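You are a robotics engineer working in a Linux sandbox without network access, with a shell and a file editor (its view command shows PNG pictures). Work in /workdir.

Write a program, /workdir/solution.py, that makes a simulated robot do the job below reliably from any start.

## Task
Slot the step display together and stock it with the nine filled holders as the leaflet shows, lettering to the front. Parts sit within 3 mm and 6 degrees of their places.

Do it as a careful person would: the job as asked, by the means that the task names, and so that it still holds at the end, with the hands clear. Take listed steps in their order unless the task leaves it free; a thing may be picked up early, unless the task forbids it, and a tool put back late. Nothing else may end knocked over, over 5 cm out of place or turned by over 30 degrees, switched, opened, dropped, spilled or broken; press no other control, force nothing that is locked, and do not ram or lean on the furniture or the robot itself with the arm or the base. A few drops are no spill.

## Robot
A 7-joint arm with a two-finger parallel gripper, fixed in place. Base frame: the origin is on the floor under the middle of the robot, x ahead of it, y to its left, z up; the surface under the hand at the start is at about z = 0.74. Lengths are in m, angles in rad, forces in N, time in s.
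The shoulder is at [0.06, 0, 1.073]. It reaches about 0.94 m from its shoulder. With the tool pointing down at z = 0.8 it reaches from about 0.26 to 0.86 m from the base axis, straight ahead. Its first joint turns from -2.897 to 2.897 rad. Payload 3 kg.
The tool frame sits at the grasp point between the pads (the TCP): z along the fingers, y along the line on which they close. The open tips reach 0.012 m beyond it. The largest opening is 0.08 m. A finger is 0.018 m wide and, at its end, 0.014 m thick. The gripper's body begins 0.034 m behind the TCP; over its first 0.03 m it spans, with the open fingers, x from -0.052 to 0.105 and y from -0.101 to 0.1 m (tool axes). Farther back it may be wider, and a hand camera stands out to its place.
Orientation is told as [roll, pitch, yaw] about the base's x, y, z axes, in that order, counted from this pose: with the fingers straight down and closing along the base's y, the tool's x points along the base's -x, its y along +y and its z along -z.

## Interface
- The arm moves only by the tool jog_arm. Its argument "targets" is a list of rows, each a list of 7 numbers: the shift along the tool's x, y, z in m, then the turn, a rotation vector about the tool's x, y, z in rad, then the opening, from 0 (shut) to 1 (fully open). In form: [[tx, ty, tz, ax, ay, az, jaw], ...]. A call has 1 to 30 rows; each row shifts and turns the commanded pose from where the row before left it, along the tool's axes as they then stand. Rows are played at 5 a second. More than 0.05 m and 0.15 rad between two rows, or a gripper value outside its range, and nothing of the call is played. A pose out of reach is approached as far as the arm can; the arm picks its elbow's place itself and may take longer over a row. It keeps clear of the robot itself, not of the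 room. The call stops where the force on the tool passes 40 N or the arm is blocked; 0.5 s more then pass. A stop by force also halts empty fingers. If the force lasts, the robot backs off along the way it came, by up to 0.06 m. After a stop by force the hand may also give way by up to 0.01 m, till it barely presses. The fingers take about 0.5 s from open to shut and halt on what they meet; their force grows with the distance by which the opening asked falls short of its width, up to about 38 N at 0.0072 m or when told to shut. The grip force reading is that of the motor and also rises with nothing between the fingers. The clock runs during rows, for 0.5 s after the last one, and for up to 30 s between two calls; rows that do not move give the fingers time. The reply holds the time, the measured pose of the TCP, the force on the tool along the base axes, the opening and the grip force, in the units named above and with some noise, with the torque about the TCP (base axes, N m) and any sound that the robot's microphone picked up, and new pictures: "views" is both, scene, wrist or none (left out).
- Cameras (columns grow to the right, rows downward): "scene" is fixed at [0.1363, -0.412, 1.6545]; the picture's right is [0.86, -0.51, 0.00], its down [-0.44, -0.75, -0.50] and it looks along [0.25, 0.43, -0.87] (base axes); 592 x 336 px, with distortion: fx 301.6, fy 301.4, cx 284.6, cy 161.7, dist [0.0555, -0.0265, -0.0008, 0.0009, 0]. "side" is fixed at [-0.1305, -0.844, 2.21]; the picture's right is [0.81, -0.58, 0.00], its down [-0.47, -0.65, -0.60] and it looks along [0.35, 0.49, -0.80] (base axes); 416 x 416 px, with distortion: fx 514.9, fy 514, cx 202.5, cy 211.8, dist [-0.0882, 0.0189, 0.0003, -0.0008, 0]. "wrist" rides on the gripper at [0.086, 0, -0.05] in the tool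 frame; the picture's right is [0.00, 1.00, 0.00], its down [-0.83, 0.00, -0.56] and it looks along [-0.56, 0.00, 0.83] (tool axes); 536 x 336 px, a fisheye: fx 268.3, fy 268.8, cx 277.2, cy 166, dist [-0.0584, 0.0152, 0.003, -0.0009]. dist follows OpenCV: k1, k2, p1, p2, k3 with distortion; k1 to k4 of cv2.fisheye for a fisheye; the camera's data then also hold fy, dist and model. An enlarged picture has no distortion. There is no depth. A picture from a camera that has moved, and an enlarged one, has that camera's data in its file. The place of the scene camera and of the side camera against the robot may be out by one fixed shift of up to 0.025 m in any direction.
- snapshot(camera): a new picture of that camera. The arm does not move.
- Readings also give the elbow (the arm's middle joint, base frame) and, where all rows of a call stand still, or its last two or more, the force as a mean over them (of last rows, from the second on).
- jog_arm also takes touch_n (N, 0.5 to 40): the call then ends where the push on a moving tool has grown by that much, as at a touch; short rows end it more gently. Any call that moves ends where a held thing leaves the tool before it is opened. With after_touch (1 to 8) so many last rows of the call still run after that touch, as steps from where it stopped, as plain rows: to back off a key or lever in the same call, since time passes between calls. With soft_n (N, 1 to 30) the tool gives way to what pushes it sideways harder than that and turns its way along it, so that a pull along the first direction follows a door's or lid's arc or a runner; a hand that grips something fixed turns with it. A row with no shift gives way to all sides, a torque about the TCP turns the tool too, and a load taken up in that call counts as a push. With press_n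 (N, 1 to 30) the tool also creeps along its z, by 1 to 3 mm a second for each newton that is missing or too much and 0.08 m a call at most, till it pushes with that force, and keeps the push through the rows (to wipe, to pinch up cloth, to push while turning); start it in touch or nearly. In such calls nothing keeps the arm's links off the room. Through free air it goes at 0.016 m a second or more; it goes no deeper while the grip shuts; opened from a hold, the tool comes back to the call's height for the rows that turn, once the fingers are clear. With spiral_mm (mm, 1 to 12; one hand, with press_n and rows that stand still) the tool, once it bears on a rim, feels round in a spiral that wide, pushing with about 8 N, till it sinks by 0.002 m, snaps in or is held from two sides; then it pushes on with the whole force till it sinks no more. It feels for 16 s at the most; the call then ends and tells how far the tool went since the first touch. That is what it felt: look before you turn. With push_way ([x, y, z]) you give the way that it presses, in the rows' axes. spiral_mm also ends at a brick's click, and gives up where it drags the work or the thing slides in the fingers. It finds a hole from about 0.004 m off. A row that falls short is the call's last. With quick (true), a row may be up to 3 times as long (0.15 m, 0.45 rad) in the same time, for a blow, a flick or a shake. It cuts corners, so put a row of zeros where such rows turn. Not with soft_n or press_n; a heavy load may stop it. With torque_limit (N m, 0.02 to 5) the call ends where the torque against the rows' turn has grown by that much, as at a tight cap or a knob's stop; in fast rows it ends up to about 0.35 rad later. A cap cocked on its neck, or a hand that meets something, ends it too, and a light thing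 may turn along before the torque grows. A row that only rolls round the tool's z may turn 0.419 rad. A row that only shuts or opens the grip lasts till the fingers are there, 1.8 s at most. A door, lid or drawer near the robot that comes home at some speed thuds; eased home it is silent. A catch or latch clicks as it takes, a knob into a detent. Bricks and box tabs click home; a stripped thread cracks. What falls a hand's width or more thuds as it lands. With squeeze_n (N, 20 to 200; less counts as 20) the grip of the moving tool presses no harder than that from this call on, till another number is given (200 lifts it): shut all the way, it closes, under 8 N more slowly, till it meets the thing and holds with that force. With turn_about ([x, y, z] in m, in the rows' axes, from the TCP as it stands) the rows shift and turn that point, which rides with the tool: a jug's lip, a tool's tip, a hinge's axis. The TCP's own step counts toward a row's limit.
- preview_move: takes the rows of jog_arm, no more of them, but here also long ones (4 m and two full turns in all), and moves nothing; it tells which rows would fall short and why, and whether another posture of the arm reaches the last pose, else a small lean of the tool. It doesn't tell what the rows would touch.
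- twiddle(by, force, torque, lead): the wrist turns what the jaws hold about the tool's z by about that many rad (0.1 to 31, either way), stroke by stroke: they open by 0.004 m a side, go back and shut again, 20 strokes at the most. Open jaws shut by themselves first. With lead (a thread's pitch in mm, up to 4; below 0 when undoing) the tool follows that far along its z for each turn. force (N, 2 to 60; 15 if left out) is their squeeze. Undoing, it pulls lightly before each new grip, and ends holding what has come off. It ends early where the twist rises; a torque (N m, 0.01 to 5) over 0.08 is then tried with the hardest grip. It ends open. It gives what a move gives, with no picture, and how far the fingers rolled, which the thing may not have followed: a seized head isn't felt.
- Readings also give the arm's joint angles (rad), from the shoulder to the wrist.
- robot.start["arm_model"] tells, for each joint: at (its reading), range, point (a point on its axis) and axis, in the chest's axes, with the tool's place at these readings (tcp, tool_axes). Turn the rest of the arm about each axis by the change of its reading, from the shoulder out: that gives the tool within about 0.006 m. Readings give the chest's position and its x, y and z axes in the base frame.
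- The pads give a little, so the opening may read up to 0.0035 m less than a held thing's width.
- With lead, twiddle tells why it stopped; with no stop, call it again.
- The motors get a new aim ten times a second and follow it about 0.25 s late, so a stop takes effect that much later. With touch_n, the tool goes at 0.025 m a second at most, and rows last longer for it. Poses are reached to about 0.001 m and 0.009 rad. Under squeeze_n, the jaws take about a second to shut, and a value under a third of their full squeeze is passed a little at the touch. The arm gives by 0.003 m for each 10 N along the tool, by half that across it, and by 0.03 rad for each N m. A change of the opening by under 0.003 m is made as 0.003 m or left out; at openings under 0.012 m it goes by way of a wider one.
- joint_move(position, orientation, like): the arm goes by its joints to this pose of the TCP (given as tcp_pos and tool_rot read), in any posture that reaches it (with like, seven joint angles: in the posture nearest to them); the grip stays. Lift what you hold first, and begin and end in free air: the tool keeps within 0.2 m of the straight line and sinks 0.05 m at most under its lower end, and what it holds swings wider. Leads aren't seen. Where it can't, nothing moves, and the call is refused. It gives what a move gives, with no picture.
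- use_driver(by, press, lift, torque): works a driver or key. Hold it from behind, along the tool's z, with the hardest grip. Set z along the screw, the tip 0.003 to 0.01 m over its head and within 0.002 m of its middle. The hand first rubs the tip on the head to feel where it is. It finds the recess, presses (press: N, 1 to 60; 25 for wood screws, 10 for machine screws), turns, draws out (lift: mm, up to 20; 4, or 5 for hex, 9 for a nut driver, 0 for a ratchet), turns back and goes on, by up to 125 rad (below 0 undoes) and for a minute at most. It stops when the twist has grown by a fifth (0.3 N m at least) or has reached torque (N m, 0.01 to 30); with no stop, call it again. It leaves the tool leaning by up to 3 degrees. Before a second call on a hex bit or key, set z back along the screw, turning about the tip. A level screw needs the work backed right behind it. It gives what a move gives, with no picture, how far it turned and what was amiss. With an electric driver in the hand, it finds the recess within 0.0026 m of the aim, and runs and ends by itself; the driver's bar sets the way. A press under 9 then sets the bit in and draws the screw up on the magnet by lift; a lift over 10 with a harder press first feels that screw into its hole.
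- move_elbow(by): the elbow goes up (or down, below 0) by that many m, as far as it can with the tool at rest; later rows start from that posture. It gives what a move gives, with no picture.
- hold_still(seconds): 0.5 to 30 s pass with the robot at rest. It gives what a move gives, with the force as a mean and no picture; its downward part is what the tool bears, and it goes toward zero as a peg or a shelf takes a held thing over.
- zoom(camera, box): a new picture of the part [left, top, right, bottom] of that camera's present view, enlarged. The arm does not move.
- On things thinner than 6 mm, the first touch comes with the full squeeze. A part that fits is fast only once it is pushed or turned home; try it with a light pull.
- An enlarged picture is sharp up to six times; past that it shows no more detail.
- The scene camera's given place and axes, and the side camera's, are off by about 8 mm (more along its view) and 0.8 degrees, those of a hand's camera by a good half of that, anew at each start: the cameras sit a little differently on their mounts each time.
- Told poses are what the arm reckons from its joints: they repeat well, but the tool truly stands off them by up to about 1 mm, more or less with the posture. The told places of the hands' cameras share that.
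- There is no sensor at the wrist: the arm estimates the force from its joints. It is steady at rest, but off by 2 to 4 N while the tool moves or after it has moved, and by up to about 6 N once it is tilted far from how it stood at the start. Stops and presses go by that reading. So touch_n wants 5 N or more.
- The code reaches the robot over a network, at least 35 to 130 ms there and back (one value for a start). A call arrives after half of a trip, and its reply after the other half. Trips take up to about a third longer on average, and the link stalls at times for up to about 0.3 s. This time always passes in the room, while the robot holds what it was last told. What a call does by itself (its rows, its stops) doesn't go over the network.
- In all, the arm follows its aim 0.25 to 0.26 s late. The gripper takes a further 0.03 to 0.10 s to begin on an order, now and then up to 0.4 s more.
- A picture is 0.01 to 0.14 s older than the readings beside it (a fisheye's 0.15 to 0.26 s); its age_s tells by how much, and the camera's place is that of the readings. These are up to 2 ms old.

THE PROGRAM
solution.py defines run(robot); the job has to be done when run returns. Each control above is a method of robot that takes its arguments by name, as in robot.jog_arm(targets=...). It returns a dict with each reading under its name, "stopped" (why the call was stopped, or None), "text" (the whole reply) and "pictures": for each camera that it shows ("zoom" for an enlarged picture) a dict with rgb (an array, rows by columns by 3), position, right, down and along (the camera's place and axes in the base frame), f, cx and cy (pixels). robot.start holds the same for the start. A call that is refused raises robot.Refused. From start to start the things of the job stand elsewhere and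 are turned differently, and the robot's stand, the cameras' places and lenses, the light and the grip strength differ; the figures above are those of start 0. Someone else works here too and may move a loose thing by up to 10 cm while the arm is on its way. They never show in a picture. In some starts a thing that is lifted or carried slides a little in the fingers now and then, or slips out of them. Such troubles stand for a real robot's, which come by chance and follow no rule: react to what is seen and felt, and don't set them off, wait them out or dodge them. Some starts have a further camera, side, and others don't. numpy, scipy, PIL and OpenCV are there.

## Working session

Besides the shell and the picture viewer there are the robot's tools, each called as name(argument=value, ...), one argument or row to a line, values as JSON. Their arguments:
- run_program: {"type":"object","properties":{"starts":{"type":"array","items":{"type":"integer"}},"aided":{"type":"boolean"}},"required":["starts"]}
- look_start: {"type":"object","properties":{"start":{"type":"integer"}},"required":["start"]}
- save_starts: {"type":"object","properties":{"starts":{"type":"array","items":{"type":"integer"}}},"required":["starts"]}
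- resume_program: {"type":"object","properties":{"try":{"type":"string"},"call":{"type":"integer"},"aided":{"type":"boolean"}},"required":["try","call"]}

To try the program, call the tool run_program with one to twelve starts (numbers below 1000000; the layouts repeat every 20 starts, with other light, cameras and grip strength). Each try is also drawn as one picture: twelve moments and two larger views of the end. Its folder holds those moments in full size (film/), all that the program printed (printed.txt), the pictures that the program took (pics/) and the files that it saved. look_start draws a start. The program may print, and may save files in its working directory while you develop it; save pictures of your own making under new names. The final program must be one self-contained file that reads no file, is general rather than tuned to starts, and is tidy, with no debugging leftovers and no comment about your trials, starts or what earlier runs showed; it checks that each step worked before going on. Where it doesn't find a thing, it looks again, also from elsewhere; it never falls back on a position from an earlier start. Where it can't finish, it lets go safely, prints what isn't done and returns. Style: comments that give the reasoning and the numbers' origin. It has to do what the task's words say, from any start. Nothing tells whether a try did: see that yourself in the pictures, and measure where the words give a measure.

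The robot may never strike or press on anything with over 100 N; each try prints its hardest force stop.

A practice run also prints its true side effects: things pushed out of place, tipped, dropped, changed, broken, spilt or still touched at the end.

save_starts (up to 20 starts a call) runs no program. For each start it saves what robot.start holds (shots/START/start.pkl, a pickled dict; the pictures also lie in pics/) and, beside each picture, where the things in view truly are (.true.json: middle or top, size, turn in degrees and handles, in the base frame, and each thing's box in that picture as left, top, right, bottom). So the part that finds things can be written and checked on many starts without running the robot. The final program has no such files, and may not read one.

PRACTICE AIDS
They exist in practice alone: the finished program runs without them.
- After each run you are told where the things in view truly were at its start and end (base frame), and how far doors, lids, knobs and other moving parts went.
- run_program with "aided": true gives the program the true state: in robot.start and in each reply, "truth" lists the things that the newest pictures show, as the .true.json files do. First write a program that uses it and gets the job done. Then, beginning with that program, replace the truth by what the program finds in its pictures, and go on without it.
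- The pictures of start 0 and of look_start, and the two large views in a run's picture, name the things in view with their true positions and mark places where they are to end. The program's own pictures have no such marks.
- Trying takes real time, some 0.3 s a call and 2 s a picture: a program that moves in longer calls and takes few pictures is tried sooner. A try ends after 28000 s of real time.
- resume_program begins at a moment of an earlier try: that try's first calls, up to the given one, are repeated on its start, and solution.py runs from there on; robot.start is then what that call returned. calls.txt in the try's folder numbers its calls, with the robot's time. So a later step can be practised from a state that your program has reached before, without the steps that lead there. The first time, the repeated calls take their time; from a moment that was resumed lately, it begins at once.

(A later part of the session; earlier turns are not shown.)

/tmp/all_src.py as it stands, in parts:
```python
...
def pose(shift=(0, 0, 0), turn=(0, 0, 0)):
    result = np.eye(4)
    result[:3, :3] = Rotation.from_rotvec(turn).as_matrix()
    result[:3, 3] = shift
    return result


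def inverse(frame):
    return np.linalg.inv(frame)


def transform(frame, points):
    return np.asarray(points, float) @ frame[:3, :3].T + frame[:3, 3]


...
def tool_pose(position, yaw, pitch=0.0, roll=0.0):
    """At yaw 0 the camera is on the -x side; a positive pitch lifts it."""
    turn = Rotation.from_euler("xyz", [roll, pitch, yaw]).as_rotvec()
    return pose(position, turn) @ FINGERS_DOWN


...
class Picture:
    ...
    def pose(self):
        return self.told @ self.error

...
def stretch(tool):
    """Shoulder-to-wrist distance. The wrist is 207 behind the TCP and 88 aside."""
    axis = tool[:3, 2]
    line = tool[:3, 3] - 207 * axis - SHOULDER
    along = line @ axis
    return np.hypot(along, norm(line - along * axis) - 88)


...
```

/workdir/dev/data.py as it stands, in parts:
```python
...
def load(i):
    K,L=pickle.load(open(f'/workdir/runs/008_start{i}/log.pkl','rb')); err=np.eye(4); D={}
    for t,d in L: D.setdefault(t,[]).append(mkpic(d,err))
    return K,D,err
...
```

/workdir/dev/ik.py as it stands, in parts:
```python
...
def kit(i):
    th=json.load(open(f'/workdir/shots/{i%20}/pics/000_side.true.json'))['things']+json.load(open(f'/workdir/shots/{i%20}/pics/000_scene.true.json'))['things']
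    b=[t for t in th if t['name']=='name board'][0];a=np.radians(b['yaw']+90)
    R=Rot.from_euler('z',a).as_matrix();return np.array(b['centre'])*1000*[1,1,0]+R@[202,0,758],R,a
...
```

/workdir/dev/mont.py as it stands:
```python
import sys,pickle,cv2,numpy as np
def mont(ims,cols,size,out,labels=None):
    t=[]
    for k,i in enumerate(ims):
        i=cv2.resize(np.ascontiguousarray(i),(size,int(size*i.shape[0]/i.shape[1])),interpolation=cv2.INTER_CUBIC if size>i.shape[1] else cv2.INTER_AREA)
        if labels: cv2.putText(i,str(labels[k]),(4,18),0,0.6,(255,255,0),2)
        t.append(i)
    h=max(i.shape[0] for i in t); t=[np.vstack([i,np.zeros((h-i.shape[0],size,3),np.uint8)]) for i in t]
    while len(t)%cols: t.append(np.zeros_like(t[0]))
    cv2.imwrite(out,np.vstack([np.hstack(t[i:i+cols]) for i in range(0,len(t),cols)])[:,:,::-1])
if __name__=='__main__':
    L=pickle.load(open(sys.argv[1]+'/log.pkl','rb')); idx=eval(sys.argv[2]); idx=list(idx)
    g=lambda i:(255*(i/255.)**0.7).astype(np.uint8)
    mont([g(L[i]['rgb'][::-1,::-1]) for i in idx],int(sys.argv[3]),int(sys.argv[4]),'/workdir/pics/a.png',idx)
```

```bash
cd /workdir && cat src/g_job.py dev/log.py dev/rep.py dev/mk.sh
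```

```text
# --------------------------------------------------------------------- job


class Seat:
    """A place in the display, in the base's frame, and what belongs there."""

    def __init__(self, name, shape, colour, position):
        self.name, self.shape, self.colour, self.pose = name, shape, colour, pose(position)


def leaflet_steps():
    """The leaflet's steps after the first, which is the base as it lies."""
    tiers = list(zip(("front", "middle", "back"), STEP_X, STEP_Z))
    panels = [Seat(f"{side} side panel", PANEL, "plain", (0, y, 0))
              for side, y in (("right", -PANEL_Y), ("left", PANEL_Y))]
    # Rails go in from the front, so that the palm never hangs over a higher one.
    rails = [Seat(f"{tier} rail", RAIL, colour, (x + NOTCH_X, 0, z))
             for (tier, x, z), colour in zip(tiers, ("green", "plain", "plain"))]
    # Shelves go on from the back, which leaves the panels in the camera's view.
    shelves = [Seat(f"{tier} shelf", SHELF, "plain", (x, 0, z + SHELF_THICKNESS)) for tier, x, z in tiers[::-1]]
    rows = [[Seat(f"{colour} holder ({tier} {side})", HOLDER, colour, (x, y, z + SHELF_THICKNESS - POCKET_DEPTH))
             for side, y in zip(("right", "centre", "left"), POCKET_Y)]
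            for (tier, x, z), colour in zip(tiers[::-1], ("yellow", "blue", "pink"))]
    return [panels, rails, shelves, *rows]


class Handling:
    """How a kind of part is gripped (tool poses in its frame) and how deep it goes in."""

    def __init__(self, grasps, width, opening, depth, tolerance, offsets):
        self.grasps, self.width, self.opening = grasps, width, opening
        self.depth, self.tolerance, self.offsets = depth, tolerance, offsets


QUARTER = np.pi / 2
ACROSS = [(0, y) for y in (0, 0, 0.3, -0.3, 0, 0.55, -0.55, 0.2, -0.2, 0.8, -0.8, 0.4, -0.4, 1.1, -1.1)]
AROUND = [(0, 0)] * 2 + [(size * x, size * y) for size in (0.7, 1.4)
                         for x, y in ((0, 1), (0, -1), (1, 0), (-1, 0))]
HANDLING = {
    PANEL: Handling([tool_pose((56, 0, 80), 0, pitch) for pitch in (0.15, 0.3, 0.0)], 6, 20, 8,
                    (0.3, 0.13, 0.7, 0.005, 0.005, 0.0016), ACROSS),
    RAIL: Handling([tool_pose((0, -side * 25, -6), side * QUARTER, 0.25) for side in (1, -1)], 4, 14, 26,
                   (0.3, 0.3, 1.0, 0.005, 0.006, 0.0025), AROUND),
    SHELF: Handling([tool_pose((0, 0, 8.3), 0)], 63, 75, 8.5,
                    (0.35, 0.15, 0.7, 0.005, 0.008, 0.003), ACROSS),
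    HOLDER: Handling([tool_pose((HEADER_X, 0, 112.5), side * QUARTER) for side in (1, -1)], 1.4, 9, POCKET_DEPTH,
                     (0.3, 0.3, 0.8, 0.008, 0.008, 0.007), AROUND),
}


class Job(Bench):
    def __init__(self, robot):
        super().__init__(robot)
        self.steps = leaflet_steps()

    def free_seats(self, step):
        return [seat for seat in step if not any(part.seat is seat for part in self.parts)]

    def choose(self, seats):
        """A loose part, a grasp and a seat that the arm can all reach, or None."""
        shape = seats[0].shape
        loose = [part for part in self.parts
                 if part.shape is shape and part.colour == seats[0].colour and not part.seat]
        loose.sort(key=lambda part: norm(part.middle - self.base.middle), reverse=shape is PANEL)
        for part, grasp in itertools.product(loose, HANDLING[shape].grasps):
            # A row of holders fills towards the camera, which so sees the free pocket.
            seat = seats[-1] if shape is HOLDER and (grasp @ MOUNT)[1, 3] < 0 else seats[0]
            if all(reachable(raised(place @ grasp, lift))
                   for place in (part.pose, self.base.pose @ seat.pose) for lift in (0, 60)):
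                return part, grasp, seat
        return None

    def pick(self, part, grasp):
        arm, handling = self.arm, HANDLING[part.shape]
        arm.opening = max(handling.opening, 14)
        clear = part.shape.corners[:, 2].max() - grasp[2, 3] + 20
        if self.travel(raised(part.pose @ grasp, clear + 10)):
            return False
        found = locate(part, [arm.look(part.corners)], self.parts, (5, 5, 0, 0, 0, 0.06), RESTING)
        note(" pick", found.support, difference(part.pose, found.pose) * U)  #D
        if found.support < 0.5:
            return False
        part.pose = found.pose
        if not arm.align(raised(part.pose @ grasp, clear), (0.8, 0.4, 0.8, 0.01, 0.01, 0.007)):
            return False
        stop = arm.go(at_height(arm.tool, (part.pose @ grasp)[2, 3]), step=4, touch_n=7)
        note(" down", bool(stop), difference(arm.tool, part.pose @ grasp) * U, arm.reply["force"])  #D
        if stop:
            return False
        arm.set_opening(0)
        note(" shut", arm.gap, arm.reply["finger_force"], arm.reply["force"])  #D
        self.held, self.grip = part, inverse(arm.tool) @ part.pose
        stop = arm.rise(20, step=8)
        note(" lift", stop, arm.gap, arm.reply["force"])  #D
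        return not stop

    def measure_grip(self, picture):
        """Where the held part is in the fingers; the pads let it slide and turn between them."""
        self.held.pose = picture.tool @ self.grip
        found = locate(self.held, [picture], self.parts, (6, 0, 6, 0, 0.08, 0),
                       (2, 0.5, 2, 0.005, 0.03, 0.004), picture.tool)
        note("  grip", found.support, difference(picture.tool, found.pose @ inverse(self.grip)) * U, self.arm.gap)  #D
        if found.support < 0.45:
            return False
        self.held.pose, self.grip = found.pose, inverse(picture.tool) @ found.pose
        return True

    def measure_seat(self, seat, picture):
        """The seat's pose, from the parts that it is cut into as this picture shows them."""
        seats = [part.seat for part in self.parts if part.seat]
        if seat.shape is HOLDER:
            seats = [other for other in seats if other.shape is SHELF and other.pose[0, 3] == seat.pose[0, 3]]
        else:
            seats = [other for other in seats if other.shape is PANEL and seat.shape is not PANEL]
        members = [part for part in self.parts if part.seat in seats]
        placed = [(other.shape, other.pose[:3, 3]) for other in seats]
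        if seat.shape in (PANEL, RAIL):
            members.append(self.base)
            placed.append((BASE, np.zeros(3)))
        found = locate(Part(joined(placed), self.base.pose), [picture],
                       [part for part in self.parts if part not in members],
                       (2, 2, 0, 0, 0, 0), (1, 1, 0.3, 0.002, 0.002, 0.003), self.base.pose @ seat.pose)
        note("  seat", found.support, difference(self.base.pose @ seat.pose, found.pose @ seat.pose) * U)  #D
        return found.pose @ seat.pose

    def insert(self, seat):
        arm, handling = self.arm, HANDLING[seat.shape]
        depth = handling.depth
        place = self.base.pose @ seat.pose
        # A panel would hide its own slot, so it is held beside it for the picture.
        aside = pose((0, -0.15 * seat.pose[1, 3] * (seat.shape is PANEL), 0))
        for x, y in handling.offsets:
            hover = raised(place, depth + 10) @ aside @ inverse(self.grip)
            if self.travel(hover):
                return False
            picture = arm.look(np.vstack([transform(frame, seat.shape.corners)
                                          for frame in (place, arm.tool @ self.grip)]), margin=40)
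            if not self.measure_grip(picture):
                return False
            place = self.measure_seat(seat, picture)
            aligned = arm.align(place @ pose((x, y, depth + 2.5)), handling.tolerance, self.grip)
            stop = arm.rise(place[2, 3] - 0.7 - (arm.tool @ self.grip)[2, 3], step=1.5, touch_n=7)
            short = (arm.tool @ self.grip)[2, 3] - place[2, 3]
            note(" insert", (x, y), aligned, bool(stop), difference(place, arm.tool @ self.grip) * U, arm.reply["force"], arm.reply["wrist_torque"])  #D
            if short < 2.5:
                if not self.measure_grip(arm.look(transform(place, seat.shape.corners))):
                    return False
                lift = transform(inverse(place), self.held.corners)[:, 2] - seat.shape.corners[:, 2]
                note("  lift", lift.min(), lift.max())  #D
                if lift.max() < 0.45 * min(depth, 13) + 0.5:
                    break
            arm.rise(depth + 6 - short, step=6)
        else:
            raise Stuck(f"the {seat.name} doesn't go in")
        part, self.held = self.held, None
        part.pose, part.seat = self.base.pose @ seat.pose, seat
        arm.set_opening(handling.opening)
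        arm.rise(45, step=15)
        found = locate(part, [arm.look(part.corners)], self.parts, (3, 3, 3, 0, 0, 0), (2, 2, 2, 0.02, 0.02, 0.02))
        note(" placed", found.support, difference(place, found.pose) * U)  #D
        return True

    def work(self):
        self.find_mat()
        pictures = self.overview()
        if not self.find_base(pictures):
            raise Stuck("the base isn't in sight")
        self.survey(pictures)
        for step in self.steps:
            failures = 0
            while seats := self.free_seats(step):
                choice = self.choose(seats)
                if choice: note("==", choice[2].name, self.arm.reply["time_s"])  #D
                if choice and self.pick(*choice[:2]) and self.insert(choice[2]):
                    continue
                note("FAILED")  #D
                self.arm.glance()  #D
                if self.held:
                    self.held = None
                    self.arm.set_opening(self.arm.gap + 10)
                failures += 1
                if failures > 3:
                    raise Stuck(f"no part for the {seats[0].name} can be taken")
                self.survey(self.overview())


def run(robot):
    job = Job(robot)
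    try:
        job.work()
    except Stuck as reason:
        print("Stopped:", reason)


# ---- dev logging
import pickle as _pk, time as _tm, traceback as _tb
U = np.array([1, 1, 1, 1e3, 1e3, 1e3]); _LOG = []; _PICS = []; _FITS = []; _N = [0]
def _f(x):
    if isinstance(x, (float, np.floating)): return '%.2f' % x
    if isinstance(x, (list, tuple, np.ndarray)): return '[' + ' '.join(_f(v) for v in x) + ']'
    return str(x)
def note(*a):
    with open('log.txt', 'a') as f: f.write('c%d p%d f%d ' % (_N[0], len(_PICS) - 1, len(_FITS) - 1) + ' '.join(map(_f, a)) + '\n')
_pic = Arm.picture
def _picture(self, shot):
    p = _pic(self, shot); p.index = len(_PICS); d = dict(p.__dict__)
    d['rgb'] = cv2.imencode('.png', p.rgb)[1].tobytes(); _PICS.append(d); return p
Arm.picture = _picture
_loc = locate
def locate(part, pictures, others, span, spread, pivot=None):
    r = _loc(part, pictures, others, span, spread, pivot)
    _FITS.append(dict(shape=part.shape.name, custom=None if part.shape in (BASE, RAIL, SHELF, PANEL, HOLDER) else dict(part.shape.__dict__), start=part.pose.copy(), pics=[p.index for p in pictures], others=[(o.shape.name, o.pose.copy()) for o in others if o is not part],
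                      span=span, spread=spread, pivot=pivot, pose=r.pose.copy(), support=r.support))
    return r
class _Robot:
    def __init__(s, r): s.r = r; s.start = r.start; s.Refused = r.Refused
    def __getattr__(s, n):
        def call(**k):
            _N[0] += 1; t = _tm.time(); o = getattr(s.r, n)(**k); _T[n] = _T.get(n, 0) + _tm.time() - t
            extra = {e: str(o[e])[:110] for e in set(o) - set(s.start) if not any(w in e for w in ('mean force', 'taken', 'joints allow', 'times; it', 'stopped in', 'stops so far'))}
            if extra: note('!!', extra)
            if o.get('sound') or (o.get('stopped') and 'as much as was asked' not in str(o['stopped'])): note('!!', n, str(o.get('stopped'))[:130])
            if o.get('truth'): _TRUTH.append((len(_PICS), o['truth']))
            return o
        return call
_TRUTH = []; _T = {}; _KEYS = set()
_run = run
def run(robot):
    t = _tm.time()
    try: _run(_Robot(robot))
    except Exception: note(_tb.format_exc()); print(_tb.format_exc()[-600:])
    note('real time', _tm.time() - t, _T)
    _pk.dump((_PICS, _FITS, _TRUTH), open('log.pkl', 'wb'))
from data import *
SH={s.name:s for s in (BASE,RAIL,SHELF,PANEL,HOLDER)}
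def shp(f):
    if not f.get('custom'): return SH[f['shape']]
    s=Shape.__new__(Shape); s.__dict__.update(f['custom']); return s
class Run:
    def __init__(s,d):
        d=glob.glob(f'/workdir/runs/{d}')[0]; s.P,s.F,s.T=pickle.load(open(d+'/log.pkl','rb'))[:3]
    def pic(s,i): return mkpic(s.P[i])
    def fit(s,i):
        f=s.F[i]; return Part(shp(f),f['start']),[s.pic(k) for k in f['pics']],[Part(SH[n],p) for n,p in f['others']],f['span'],f['spread'],f['pivot']
    def show(s,*fs,sc=2,k=0):
        parts=[Part(shp(s.F[i]),s.F[i]['pose']) for i in fs]; _,pics,others,*_=s.fit(fs[0])
        others=[o for o in others if not any(o.shape is p.shape and norm(o.middle-p.middle)<10 for p in parts)]
        return draw(pics[k],parts,others,sc=sc)
    def raw(s,i): return (255*(s.pic(i).rgb[::-1,::-1]/255.)**.7).astype(np.uint8)
#!/bin/bash
# usage: mk.sh [dev suffix files]
cd /workdir; cat src/*.py "$@" > solution.py; python3 -m py_compile solution.py
```

```bash
cd /workdir && ls runs runs/013_start3 runs/013_start3/film && cat dev/data.py dev/ik.py && sed -n 1,40p runs/013_start3/printed.txt | cut -c1-300
```

```text
runs:
002_start3
003_start3
004_start3
005_start3
006_start3
007_start3
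008_start0
008_start1
008_start10
008_start13
008_start16
008_start17
008_start19
008_start3
008_start6
008_start8
009_start0
010_start0
011_start0
012_start0
013_start1
013_start3
013_start6
013_start8

runs/013_start3:
calls.txt
film
film.png
log.pkl
log.txt
pics
printed.txt
solution.py

runs/013_start3/film:
00_0s.png
01_35s.png
02_58s.png
03_98s.png
04_126s.png
05_157s.png
06_185s.png
07_230s.png
08_285s.png
09_369s.png
10_432s.png
11_518s.png
import sys,glob,pickle,importlib.util,json
import numpy as np, cv2
np.set_printoptions(suppress=True,linewidth=200,precision=2)
sys.path.insert(0,'/workdir/dev')
from mont import mont
exec(compile(''.join(open(f).read() for f in sorted(glob.glob('/workdir/src/*.py'))),'/tmp/all_src.py','exec'))
open('/tmp/all_src.py','w').write(''.join(open(f).read() for f in sorted(glob.glob('/workdir/src/*.py'))))
def mkpic(d,err=None):
    p=Picture.__new__(Picture); p.__dict__.update(d)
    if isinstance(p.rgb,bytes): p.rgb=cv2.imdecode(np.frombuffer(p.rgb,np.uint8),1)
    if err is not None: p.error=err
    return p
def load(i):
    K,L=pickle.load(open(f'/workdir/runs/008_start{i}/log.pkl','rb')); err=np.eye(4); D={}
    for t,d in L: D.setdefault(t,[]).append(mkpic(d,err))
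    return K,D,err
S8=[0,1,3,6,8,10,13,16,17,19]
def note(*a): print(*[np.round(x,2) if isinstance(x,(list,tuple,np.ndarray,float,np.floating)) else x for x in a])
U=np.array([1,1,1,1e3,1e3,1e3])
def draw(p,parts,others=(),sc=2,flip=True):
    im=cv2.resize(p.rgb,None,fx=sc,fy=sc,interpolation=cv2.INTER_CUBIC);im=(255*(im/255.)**0.7).astype(np.uint8)
    for k,part in enumerate(parts):
        pts,n,s=visible_edges(p,part,[o for o in [*parts,*others] if o is not part])
        for u in (p.project(pts)+.5)*sc-.5: cv2.circle(im,tuple((u*16).astype(int).tolist()),12,[(255,0,0),(0,255,0),(0,0,255),(255,0,255)][k%4],-1,cv2.LINE_AA,4)
    return im[::-1,::-1] if flip else im
import numpy as np,pickle,json
from scipy.spatial.transform import Rotation as Rot
from scipy.optimize import least_squares
M=pickle.load(open('/workdir/shots/0/start.pkl','rb'))['arm_model']
def fk(q):
    R=np.eye(3);t=np.zeros(3)
    for a,p,d in zip(M['axis'],M['point'],q-np.array(M['at'])):
        r=Rot.from_rotvec(np.array(a)*d).as_matrix(); t=t+R@(p-r@p);R=R@r
    return (R@M['tcp']+t+[0,0,1.073])*1000,R@np.array(M['tool_axes']).T
def ik(p,R,yaw):
    az=np.arctan2(p[1],p[0]-60);lo,hi=np.array(M['range']).T
    q0=np.clip([az,.5,0,1.5,0,1.1,az-yaw],lo+.05,hi-.05)
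    def f(q):
        a,b=fk(q);return np.r_[a-p,Rot.from_matrix(b@R.T).as_rotvec()*200,.05*q[2]]
    r=least_squares(f,q0,bounds=(lo+.02,hi-.02),max_nfev=60);return r.x,np.linalg.norm(r.fun[:6])
def kit(i):
    th=json.load(open(f'/workdir/shots/{i%20}/pics/000_side.true.json'))['things']+json.load(open(f'/workdir/shots/{i%20}/pics/000_scene.true.json'))['things']
    b=[t for t in th if t['name']=='name board'][0];a=np.radians(b['yaw']+90)
    R=Rot.from_euler('z',a).as_matrix();return np.array(b['centre'])*1000*[1,1,0]+R@[202,0,758],R,a
if __name__=='__main__':
  for i in (1,4,5,7,11,16,6):
    o,K,a=kit(i);print('start',i)
    for name,P,yaws in (('p1',[33,206,76],(-90,90)),('p2',[78,206,76],(-90,90)),('L',[56,93,100],(0,180)),('R',[56,-93,100],(0,180)),('hold',[72,58,230],(-90,90)),('shelf',[-34,268,12],(0,))):
        s=name
        for y in yaws:
            s+=f' | {y}:'
            for t in (0,.15,.3,.45):
                yaw=a+np.radians(y);R=Rot.from_euler('xyz',[0,t if y<=0 else -t,yaw]).as_matrix()@np.diag([-1,1,-1])
                q,e=ik(o+K@P,R,yaw); s+=f' q4={q[3]:.2f},q3={q[2]:.1f}' if e<.3 else f' X{e:.0f}'
                if name in('hold','shelf'):break
        print('  ',s)
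Stopped: no part for the middle shelf can be taken
```

View /workdir/start0/pics/000_scene.png

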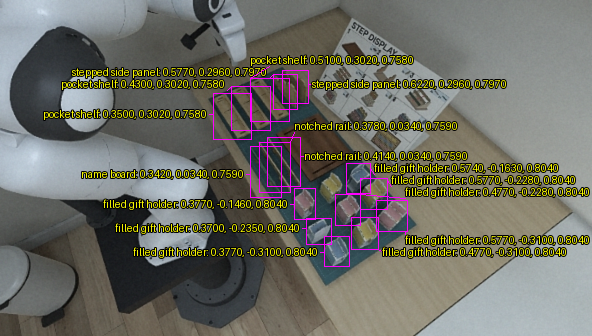

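```bash
cd /workdir && grep -v "align\|found" runs/013_start3/log.txt | sed -n '/back shelf/,$p' | cut -c1-200 | head -50; echo; grep -v "found" runs/013_start1/log.txt | cut -c1-220 | head -40
```

```text
c170 p33 f80 == back shelf 245.40
c173 p33 f80 !! keys {'0.93 times; it has an f, cx and cy of its own': ''} 0.93 times; it has an f, cx and cy of its own
c173 p34 f81  pick 0.81 [-1.16 0.16 -0.61 -0.73 0.55 -4.46]
c176 p34 f81  down False [-0.21 -0.28 -0.23 0.20 0.84 3.12] [0.30 0.00 2.10]
c177 p34 f81  shut 62.20 35.10 [0.90 -0.70 2.00]
c178 p34 f81  lift None 62.20 [0.10 0.80 -0.90]
c181 p34 f81 !! keys {'0.47 times; it has an f, cx and cy of its own': ''} 0.47 times; it has an f, cx and cy of its own
c181 p35 f82   grip 0.75 [0.39 -0.03 0.21 -0.35 -1.85 -0.62] 62.20
c181 p35 f83   seat 0.73 [-0.73 0.40 0.09 0.67 -0.23 1.73]
c186 p35 f83  insert [0 0] True False [0.20 0.24 0.29 -0.54 -3.03 0.07] [1.10 -0.30 1.80] [0.11 0.04 0.17]
c188 p35 f83 !! keys {'0.73 times; it has an f, cx and cy of its own': ''} 0.73 times; it has an f, cx and cy of its own
c188 p36 f84   grip 0.73 [-0.00 0.04 -0.09 -0.67 -1.73 -0.98] 62.20
c188 p36 f84   lift -0.31 0.19
c192 p36 f84 !! keys {'1.11 times; it has an f, cx and cy of its own': ''} 1.11 times; it has an f, cx and cy of its own
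c192 p37 f85  placed 0.81 [0.74 0.23 0.03 0.76 1.33 -0.55]
c192 p37 f85 == middle shelf 274.00
c195 p37 f85 !! keys {'0.92 times; it has an f, cx and cy of its own': ''} 0.92 times; it has an f, cx and cy of its own
c195 p38 f86  pick 0.81 [-1.06 -0.21 -0.38 1.18 1.05 -2.10]
c200 p38 f86  down False [0.10 0.24 -0.04 0.62 1.33 3.27] [0.80 0.30 0.80]
c201 p38 f86  shut 62.20 35.30 [0.60 -0.50 1.80]
c202 p38 f86  lift None 62.20 [0.80 -0.30 -0.90]
c204 p38 f86    unsettled [0.60 0.30 0.70 -5.01 3.00 -1.99]
c206 p39 f87   grip 0.50 [4.93 0.14 5.11 -3.33 -130.16 1.51] 62.20
c206 p39 f88   seat 0.71 [-0.39 0.17 0.05 0.70 0.67 1.29]
c220 p39 f88 !! keys {'stopped in row 4': "the force on the tool changed by as much as was asked; the commanded pose now lies on the row's line, as far along as the tool got"} time_s: 309.5
tcp_pos: [0.5989, 0.0342, 0.8466]
tool_rot: [-0.002, 0.133, 0.003]
force: [0.4, -0.9, 1.7]
wrist_torque: [0.08, -0.06, -0.09]
finger_gap: 0.0622
finger_force: 35.2
joint angles: [0.45, 0.419, -0.386, 2.152, 0.243, 0.747, -0.108]
elbow: [0.252, 0.0579, 1.331]
joints allow a turn about the tool's z of: [2.618, -4.363]
chest position: [0.0, 0.0, 1.0729]
chest axes: [[1.0, 0.0, 0.0], [0.0, 1.0, 0.0], [0.0, 0.0, 1.0]]
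stopped in row 4: the force on the tool changed by as much as was asked; the commanded pose now lies on the row's line, as far along as the tool got
c220 p39 f88  insert [0 0] True True [-0.36 0.23 9.64 -0.73 4.37 -1.82] [0.40 -0.90 1.70] [0.08 -0.06 -0.09]
c224 p39 f88 !! keys {'0.51 times; it has an f, cx and cy of its own': ''} 0.51 times; it has an f, cx and cy of its own
c224 p40 f89   grip 0.45 [0.12 -0.05 -0.03 1.69 -5.35 -0.26] 62.20
c224 p40 f89 FAILED
c229 p41 f89 !! keys {'1.60 times; it has an f, cx and cy of its own': ''} 1.60 times; it has an f, cx and cy of its own
c232 p42 f89 !! keys {'1.59 times; it has an f, cx and cy of its own': ''} 1.59 times; it has an f, cx and cy of its own
c244 p47 f145 == middle shelf 337.00
c247 p48 f146  pick 0.80 [-0.87 -0.46 0.63 0.60 2.41 -1.36]
c250 p48 f146  down False [-0.53 -0.38 -0.00 3.66 3.60 -0.15] [1.10 -0.40 1.60]
c251 p48 f146  shut 62.20 35.00 [1.00 -0.90 1.40]
c252 p48 f146  lift None 62.20 [1.50 0.00 -0.80]
c254 p48 f146    unsettled [0.50 0.40 -0.10 -0.00 -0.00 -0.00]
c256 p49 f147   grip 0.77 [0.22 -0.05 -0.12 -0.35 -0.43 -0.93] 62.20

c1 p-1 f-1 !! keys {'mean force': [0.01, 0.0, 0.0]} time_s: 1.1
tcp_pos: [0.3887, 0.1319, 1.0682]
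tool_rot: [0.0, 0.0, 0.0]
force: [0.1, 0.0, 0.1]
mean force: [0.01, 0.0, 0.0]
wrist_torque: [0.0, 0.01, 0.0]
finger_gap: 0.08
finger_force: 0.1
joint angles: [0.447, -0.607, -0.059, 2.658, -0.038, 1.091, 0.415]
elbow: [-0.04, -0.0529, 1.3791]
chest position: [-0.0, -0.0002, 1.0731]
chest axes: [[1.0, 0.0, 0.0], [0.0, 1.0, 0.0], [0.0, 0.0, 1.0]]
c2 p-1 f-1 !! keys {'taken': ''} taken
c2 p0 f-1 mat [345.07 825.90] 0.43
c3 p0 f-1 !! keys {"joints allow a turn about the tool's z of": [1.745, -4.189]} time_s: 5.0
tcp_pos: [0.3617, 0.5706, 1.1401]
tool_rot: [0.002, 0.298, 0.786]
force: [-0.6, 0.4, -0.4]
mean force: [-0.6, 0.7, 0.34]
wrist_torque: [0.03, -0.05, 0.14]
finger_gap: 0.08
finger_force: 0.0
joint angles: [0.862, 0.546, 0.298, 1.101, -0.051, 1.796, 0.349]
elbow: [0.1921, 0.1911, 1.302]
joints allow a turn about the tool's z of: [1.745, -4.189]
chest position: [-0.0, -0.0002, 1.0731]
chest axes: [[1.0, 0.0, 0.0], [0.0, 1.0, 0.0], [0.0, 0.0, 1.0]]
c5 p1 f-1 mat [333.75 797.62] 0.38
c8 p1 f-1 !! keys {'1.53 times; it has an f, cx and cy of its own': ''} 1.53 times; it has an f, cx and cy of its own
c11 p2 f-1 !! keys {'1.55 times; it has an f, cx and cy of its own': ''} 1.55 times; it has an f, cx and cy of its own
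c14 p3 f-1 !! keys {'1.60 times; it has an f, cx and cy of its own': ''} 1.60 times; it has an f, cx and cy of its own
c20 p5 f-1 !! keys {'1.52 times; it has an f, cx and cy of its own': ''} 1.52 times; it has an f, cx and cy of its own
c23 p6 f-1 !! keys {'1.59 times; it has an f, cx and cy of its own': ''} 1.59 times; it has an f, cx and cy of its own
c26 p7 f15 !! keys {'2.08 times; it has an f, cx and cy of its own': ''} 2.08 times; it has an f, cx and cy of its own
c29 p8 f15 !! keys {'1.72 times; it has an f, cx and cy of its own': ''} 1.72 times; it has an f, cx and cy of its own
c32 p9 f15 !! keys {'1.35 times; it has an f, cx and cy of its own': ''} 1.35 times; it has an f, cx and cy of its own
c38 p11 f15 !! keys {'2.06 times; it has an f, cx and cy of its own': ''} 2.06 times; it has an f, cx and cy of its own
c41 p12 f15 !! keys {'1.90 times; it has an f, cx and cy of its own': ''} 1.90 times; it has an f, cx and cy of its own
c41 p13 f27 calib [0.83 0.86 0.85 0.82 0.93 0.85] [0.88 -3.78 8.10 -3.85 2.71 4.88] 0.15 0.42
c41 p13 f59 == right side panel 60.40
```

View /workdir/runs/013_start3/film.png

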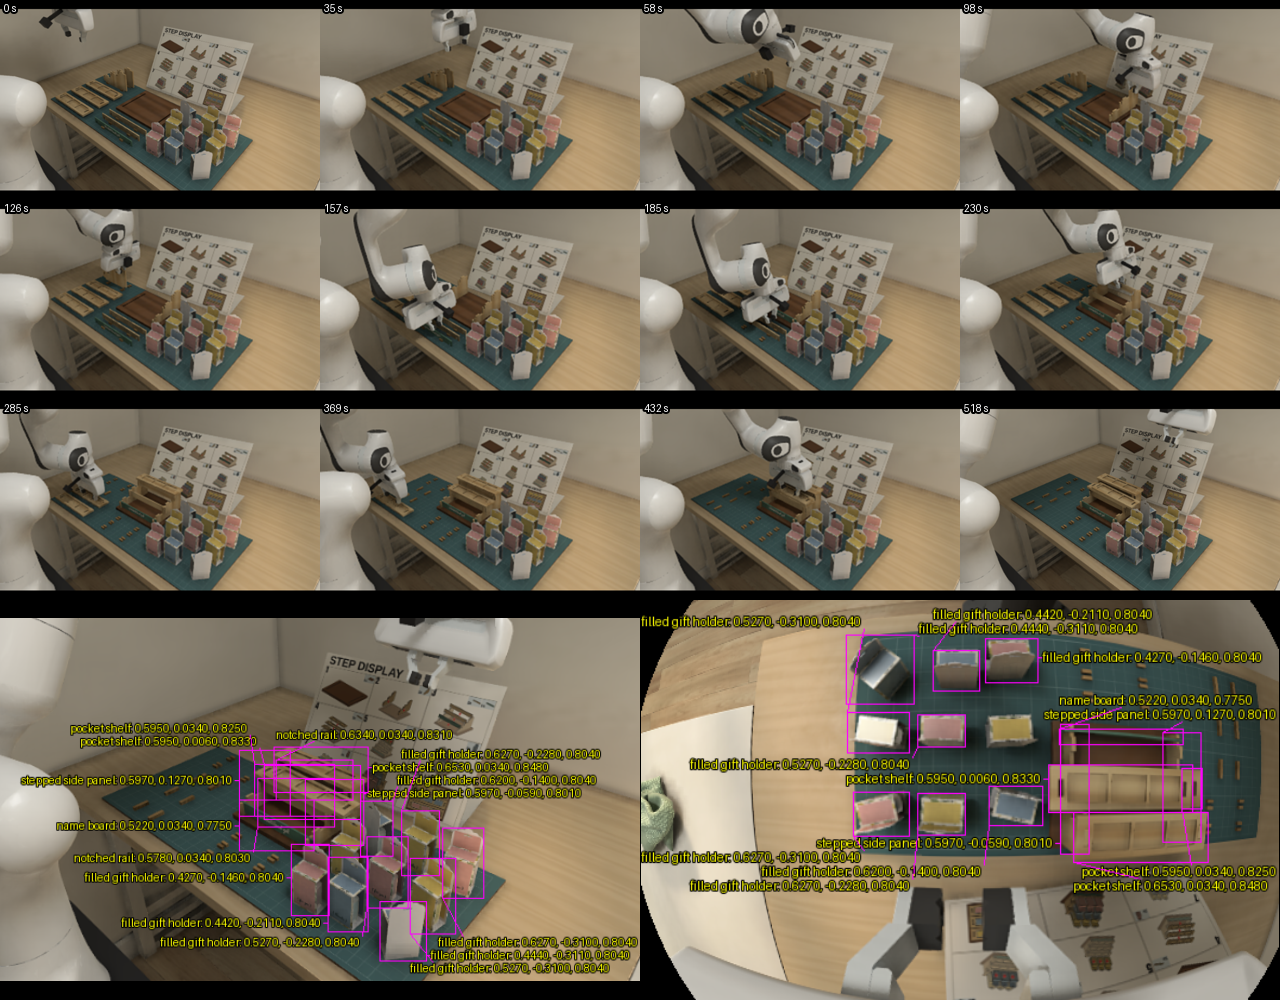

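```bash
cd /workdir && grep -E "^c[0-9]+ |^joint angles|^tcp_pos|^tool_rot|^row|^out of" runs/013_start1/log.txt | grep -v "found\|times; it" | sed -n '/right side panel/,$p' | cut -c1-240 | head -70; sed -n '42,56p' runs/013_start1/calls.txt | cut -c1-160
```

```text
c41 p13 f59 == right side panel 60.40
c42 p13 f59 !! keys {'out of reach, approached as far as the arm can': 'row 26 (row 26: the arm is stretched; short by 0.004 m and 0.052 rad)'} time_s: 85.7
tcp_pos: [0.3322, 0.676, 0.9379]
tool_rot: [-0.009, 0.344, 1.386]
joint angles: [1.145, 1.206, 0.239, 0.454, -0.279, 1.834, -0.143]
out of reach, approached as far as the arm can: row 26 (row 26: the arm is stretched; short by 0.004 m and 0.052 rad)
c45 p14 f60  pick 0.72 [-0.89 0.50 0.18 -1.47 1.32 3.21]
c45 p14 f60    align [-113.69 53.55 30.80 -643.48 -17.98 1951.30]
c46 p14 f60    align [-110.10 57.31 30.07 -629.37 -14.06 1898.68]
c47 p14 f60    align [-104.73 61.90 29.31 -607.24 -15.38 1836.14]
c48 p14 f60    align [-100.59 63.84 28.10 -592.33 -12.80 1787.30]
c49 p14 f60    align [-95.14 67.27 28.48 -570.81 -14.79 1728.44]
c50 p14 f60    align [-89.55 70.06 28.01 -550.87 -14.16 1672.87]
c51 p14 f60    align [-77.18 73.71 29.34 -509.15 -6.44 1561.18]
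c52 p14 f60    align [-65.08 75.82 29.72 -470.81 -5.33 1448.49]
c53 p14 f60    align [0.36 0.23 0.05 -1.76 -5.53 2.13]
c54 p14 f60  down False [0.36 0.16 0.78 -1.76 -5.53 2.13] [1.00 0.30 2.00]
c55 p14 f60  shut 5.70 36.80 [0.90 0.20 2.00]
c56 p14 f60  lift None 5.70 [1.30 -0.20 -1.60]
c59 p15 f61   grip 0.86 [0.04 -0.22 -0.95 2.40 -2.85 -1.21] 5.70
c59 p15 f62   seat 0.74 [0.18 0.28 -0.02 -0.18 -0.10 -0.38]
c59 p15 f62    align [1.17 -13.50 -8.33 7.03 -1.03 4.22]
c60 p15 f62    align [-0.86 0.02 0.19 -3.46 2.97 -4.45]
c61 p15 f62    align [-0.13 0.02 0.08 3.22 0.99 2.44]
c62 p15 f62    align [0.33 -0.36 -0.05 -8.20 -3.04 -1.91]
c63 p15 f62    align [-0.15 0.55 -0.41 8.00 2.97 4.93]
c64 p15 f62    align [0.24 -0.24 0.41 -3.44 -2.02 -2.44]
c65 p15 f62    align [0.03 -0.18 -0.23 -3.45 -1.03 -3.44]
c66 p15 f62    align [-0.42 0.45 0.48 7.99 0.97 3.92]
c67 p15 f62    align [0.08 -0.11 0.18 -3.45 0.97 -3.44]
c68 p15 f62    align [0.29 0.20 -0.32 1.32 0.99 4.04]
c69 p15 f62    align [0.21 0.12 0.28 0.38 -6.01 -4.65]
c70 p15 f62    align [-0.47 -0.01 -0.54 1.33 5.99 4.04]
c71 p15 f62    align [0.31 -0.19 0.81 -2.49 -2.03 -5.74]
c72 p15 f62    align [-0.28 -0.01 -0.32 -3.45 0.99 3.56]
c74 p15 f62  insert [0 0] False False [-0.50 -0.10 1.02 -4.18 -0.99 -1.13] [-0.20 -0.10 2.60] [0.13 0.09 0.10]
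c76 p16 f63   grip 0.85 [-0.08 -0.00 0.05 0.13 1.18 -0.13] 5.70
c76 p16 f63   lift 0.48 0.61
c80 p17 f64  placed 0.87 [-0.45 -0.31 0.93 1.20 1.76 0.71]
c80 p17 f64 FAILED
c99 p24 f89 FAILED
c118 p31 f114 FAILED
c137 p38 f139 FAILED
c138 p39 f139 real time 294.10 {'hold_still': 36.77375602722168, 'snapshot': 24.27891707420349, 'jog_arm': 134.11043643951416, 'zoom': 41.14181303977966}
42 85.7 s jog_arm
43 86.7 s jog_arm
44 87.7 s hold_still
45 87.8 s zoom
46 88.8 s jog_arm
47 89.6 s jog_arm
48 90.4 s jog_arm
49 91.4 s jog_arm
50 92.2 s jog_arm
51 93.2 s jog_arm
52 94.2 s jog_arm
53 97.8 s jog_arm
54 100.1 s jog_arm
55 101.3 s jog_arm
56 102.5 s jog_arm
```

```bash
cd /workdir/dev && cat > /tmp/t1.py <<'E'
from data import *
from ik import kit
for i in range(20):
    o,K,a=kit(i); B=pose(o,(0,0,a))
    th=json.load(open(f'/workdir/shots/{i}/pics/000_scene.true.json'))['things']
    try: th+=json.load(open(f'/workdir/shots/{i}/pics/000_side.true.json'))['things']
    except Exception: pass
    ps={tuple(np.round(transform(inverse(B),np.array(t['centre'])*1000)[:2]).astype(int).tolist())+(round(t['yaw']+90-np.degrees(a)),) for t in th if 'panel' in t['name']}
    s=''
    for x,y,w in sorted(ps):
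        P=B@pose((x,y,-4),(0,0,np.radians(w)))
        s+=' | '+' '.join('%d'%stretch(P@tool_pose((56,0,80),0,p)) for p in (0,.15,.3,.45))
    s+=' || L '+' '.join('%d'%stretch(B@pose((0,93,0))@tool_pose((56,0,80),0,p)) for p in (0,.15,.3))
    s+=' H '+' '.join('%d'%stretch(B@pose((56,y,90.5+15))@tool_pose((16,0,112),1.57,0)) for y in (-58,58))
    print(i,o[:2].round(),round(np.degrees(a)),sorted(ps),s)
E
python3 /tmp/t1.py 2>&1 || (cp /tmp/t1.py t1.py; python3 t1.py)
```

```text
Traceback (most recent call last):
  File "/tmp/t1.py", line 1, in <module>
    from data import *
ModuleNotFoundError: No module named 'data'
0 [544.  34.] 0 [(33, 262, -90), (78, 262, -90)]  | 483 471 462 455 | 524 513 504 497 || L 467 498 530 H 481 488
1 [396. 586.] 45 [(33, 262, -90), (78, 262, -90)]  | 697 683 671 661 | 736 723 711 702 || L 669 699 730 H 654 681
2 [396. 444.] 45 [(33, 262, -90), (78, 262, -90)]  | 561 549 539 531 | 602 591 581 574 || L 543 573 605 H 546 560
3 [594.  34.] 0 [(33, 262, -90), (78, 262, -90)]  | 528 517 509 502 | 570 560 551 545 || L 516 547 579 H 529 536
4 [431. 550.] 45 [(33, 262, -90), (79, 262, -90)]  | 673 660 650 641 | 714 703 693 685 || L 652 683 714 H 647 667
5 [467. 515.] 45 [(33, 262, -90), (78, 262, -90)]  | 653 642 633 626 | 695 685 676 669 || L 640 670 703 H 645 657
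6 [325. 444.] 45 [(33, 262, -90), (78, 262, -90)]  | 542 527 514 504 | 580 566 554 545 || L 511 540 571 H 501 525
7 [325. 515.] 45 [(33, 262, -90), (78, 262, -90)]  | 611 595 582 571 | 649 634 621 611 || L 577 606 636 H 557 588
8 [432. 480.] 45 [(32, 262, -90), (77, 262, -90)]  | 607 595 586 578 | 648 637 628 621 || L 592 622 654 H 596 609
9 [396. 586.] 45 [(33, 262, -90), (78, 262, -90)]  | 697 683 671 661 | 736 723 711 702 || L 669 699 730 H 654 681
10 [396. 515.] 45 [(33, 262, -90), (78, 262, -90)]  | 629 616 604 595 | 669 656 646 637 || L 605 635 667 H 599 620
11 [502. 480.] 45 [(33, 262, -90), (78, 262, -90)]  | 636 627 619 614 | 678 670 663 658 || L 630 661 694 H 645 649
12 [467. 444.] 45 [(33, 262, -90), (78, 262, -90)]  | 588 579 571 565 | 630 621 614 609 || L 580 611 644 H 596 600
13 [325. 444.] 45 [(33, 262, -90), (78, 262, -90)]  | 542 527 514 504 | 580 566 554 545 || L 511 540 571 H 501 525
14 [361. 480.] 45 [(33, 262, -90), (78, 262, -90)]  | 585 571 559 550 | 625 611 600 591 || L 559 588 619 H 550 573
15 [467. 515.] 45 [(33, 262, -90), (78, 262, -90)]  | 653 642 633 626 | 695 685 676 669 || L 640 670 703 H 645 657
16 [644. 134.] 0 [(33, 262, 270), (78, 262, 270)]  | 617 603 591 582 | 656 644 632 624 || L 591 621 652 H 582 605
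17 [544. 134.] 0 [(33, 262, 270), (78, 262, 270)]  | 531 516 503 492 | 569 555 542 532 || L 498 527 558 H 485 512
18 [432. 480.] 45 [(32, 262, -90), (77, 262, -90)]  | 607 595 586 578 | 648 637 628 621 || L 592 622 654 H 596 609
19 [361. 480.] 45 [(33, 262, -90), (78, 262, -90)]  | 585 571 559 550 | 625 611 600 591 || L 559 588 619 H 550 573
```

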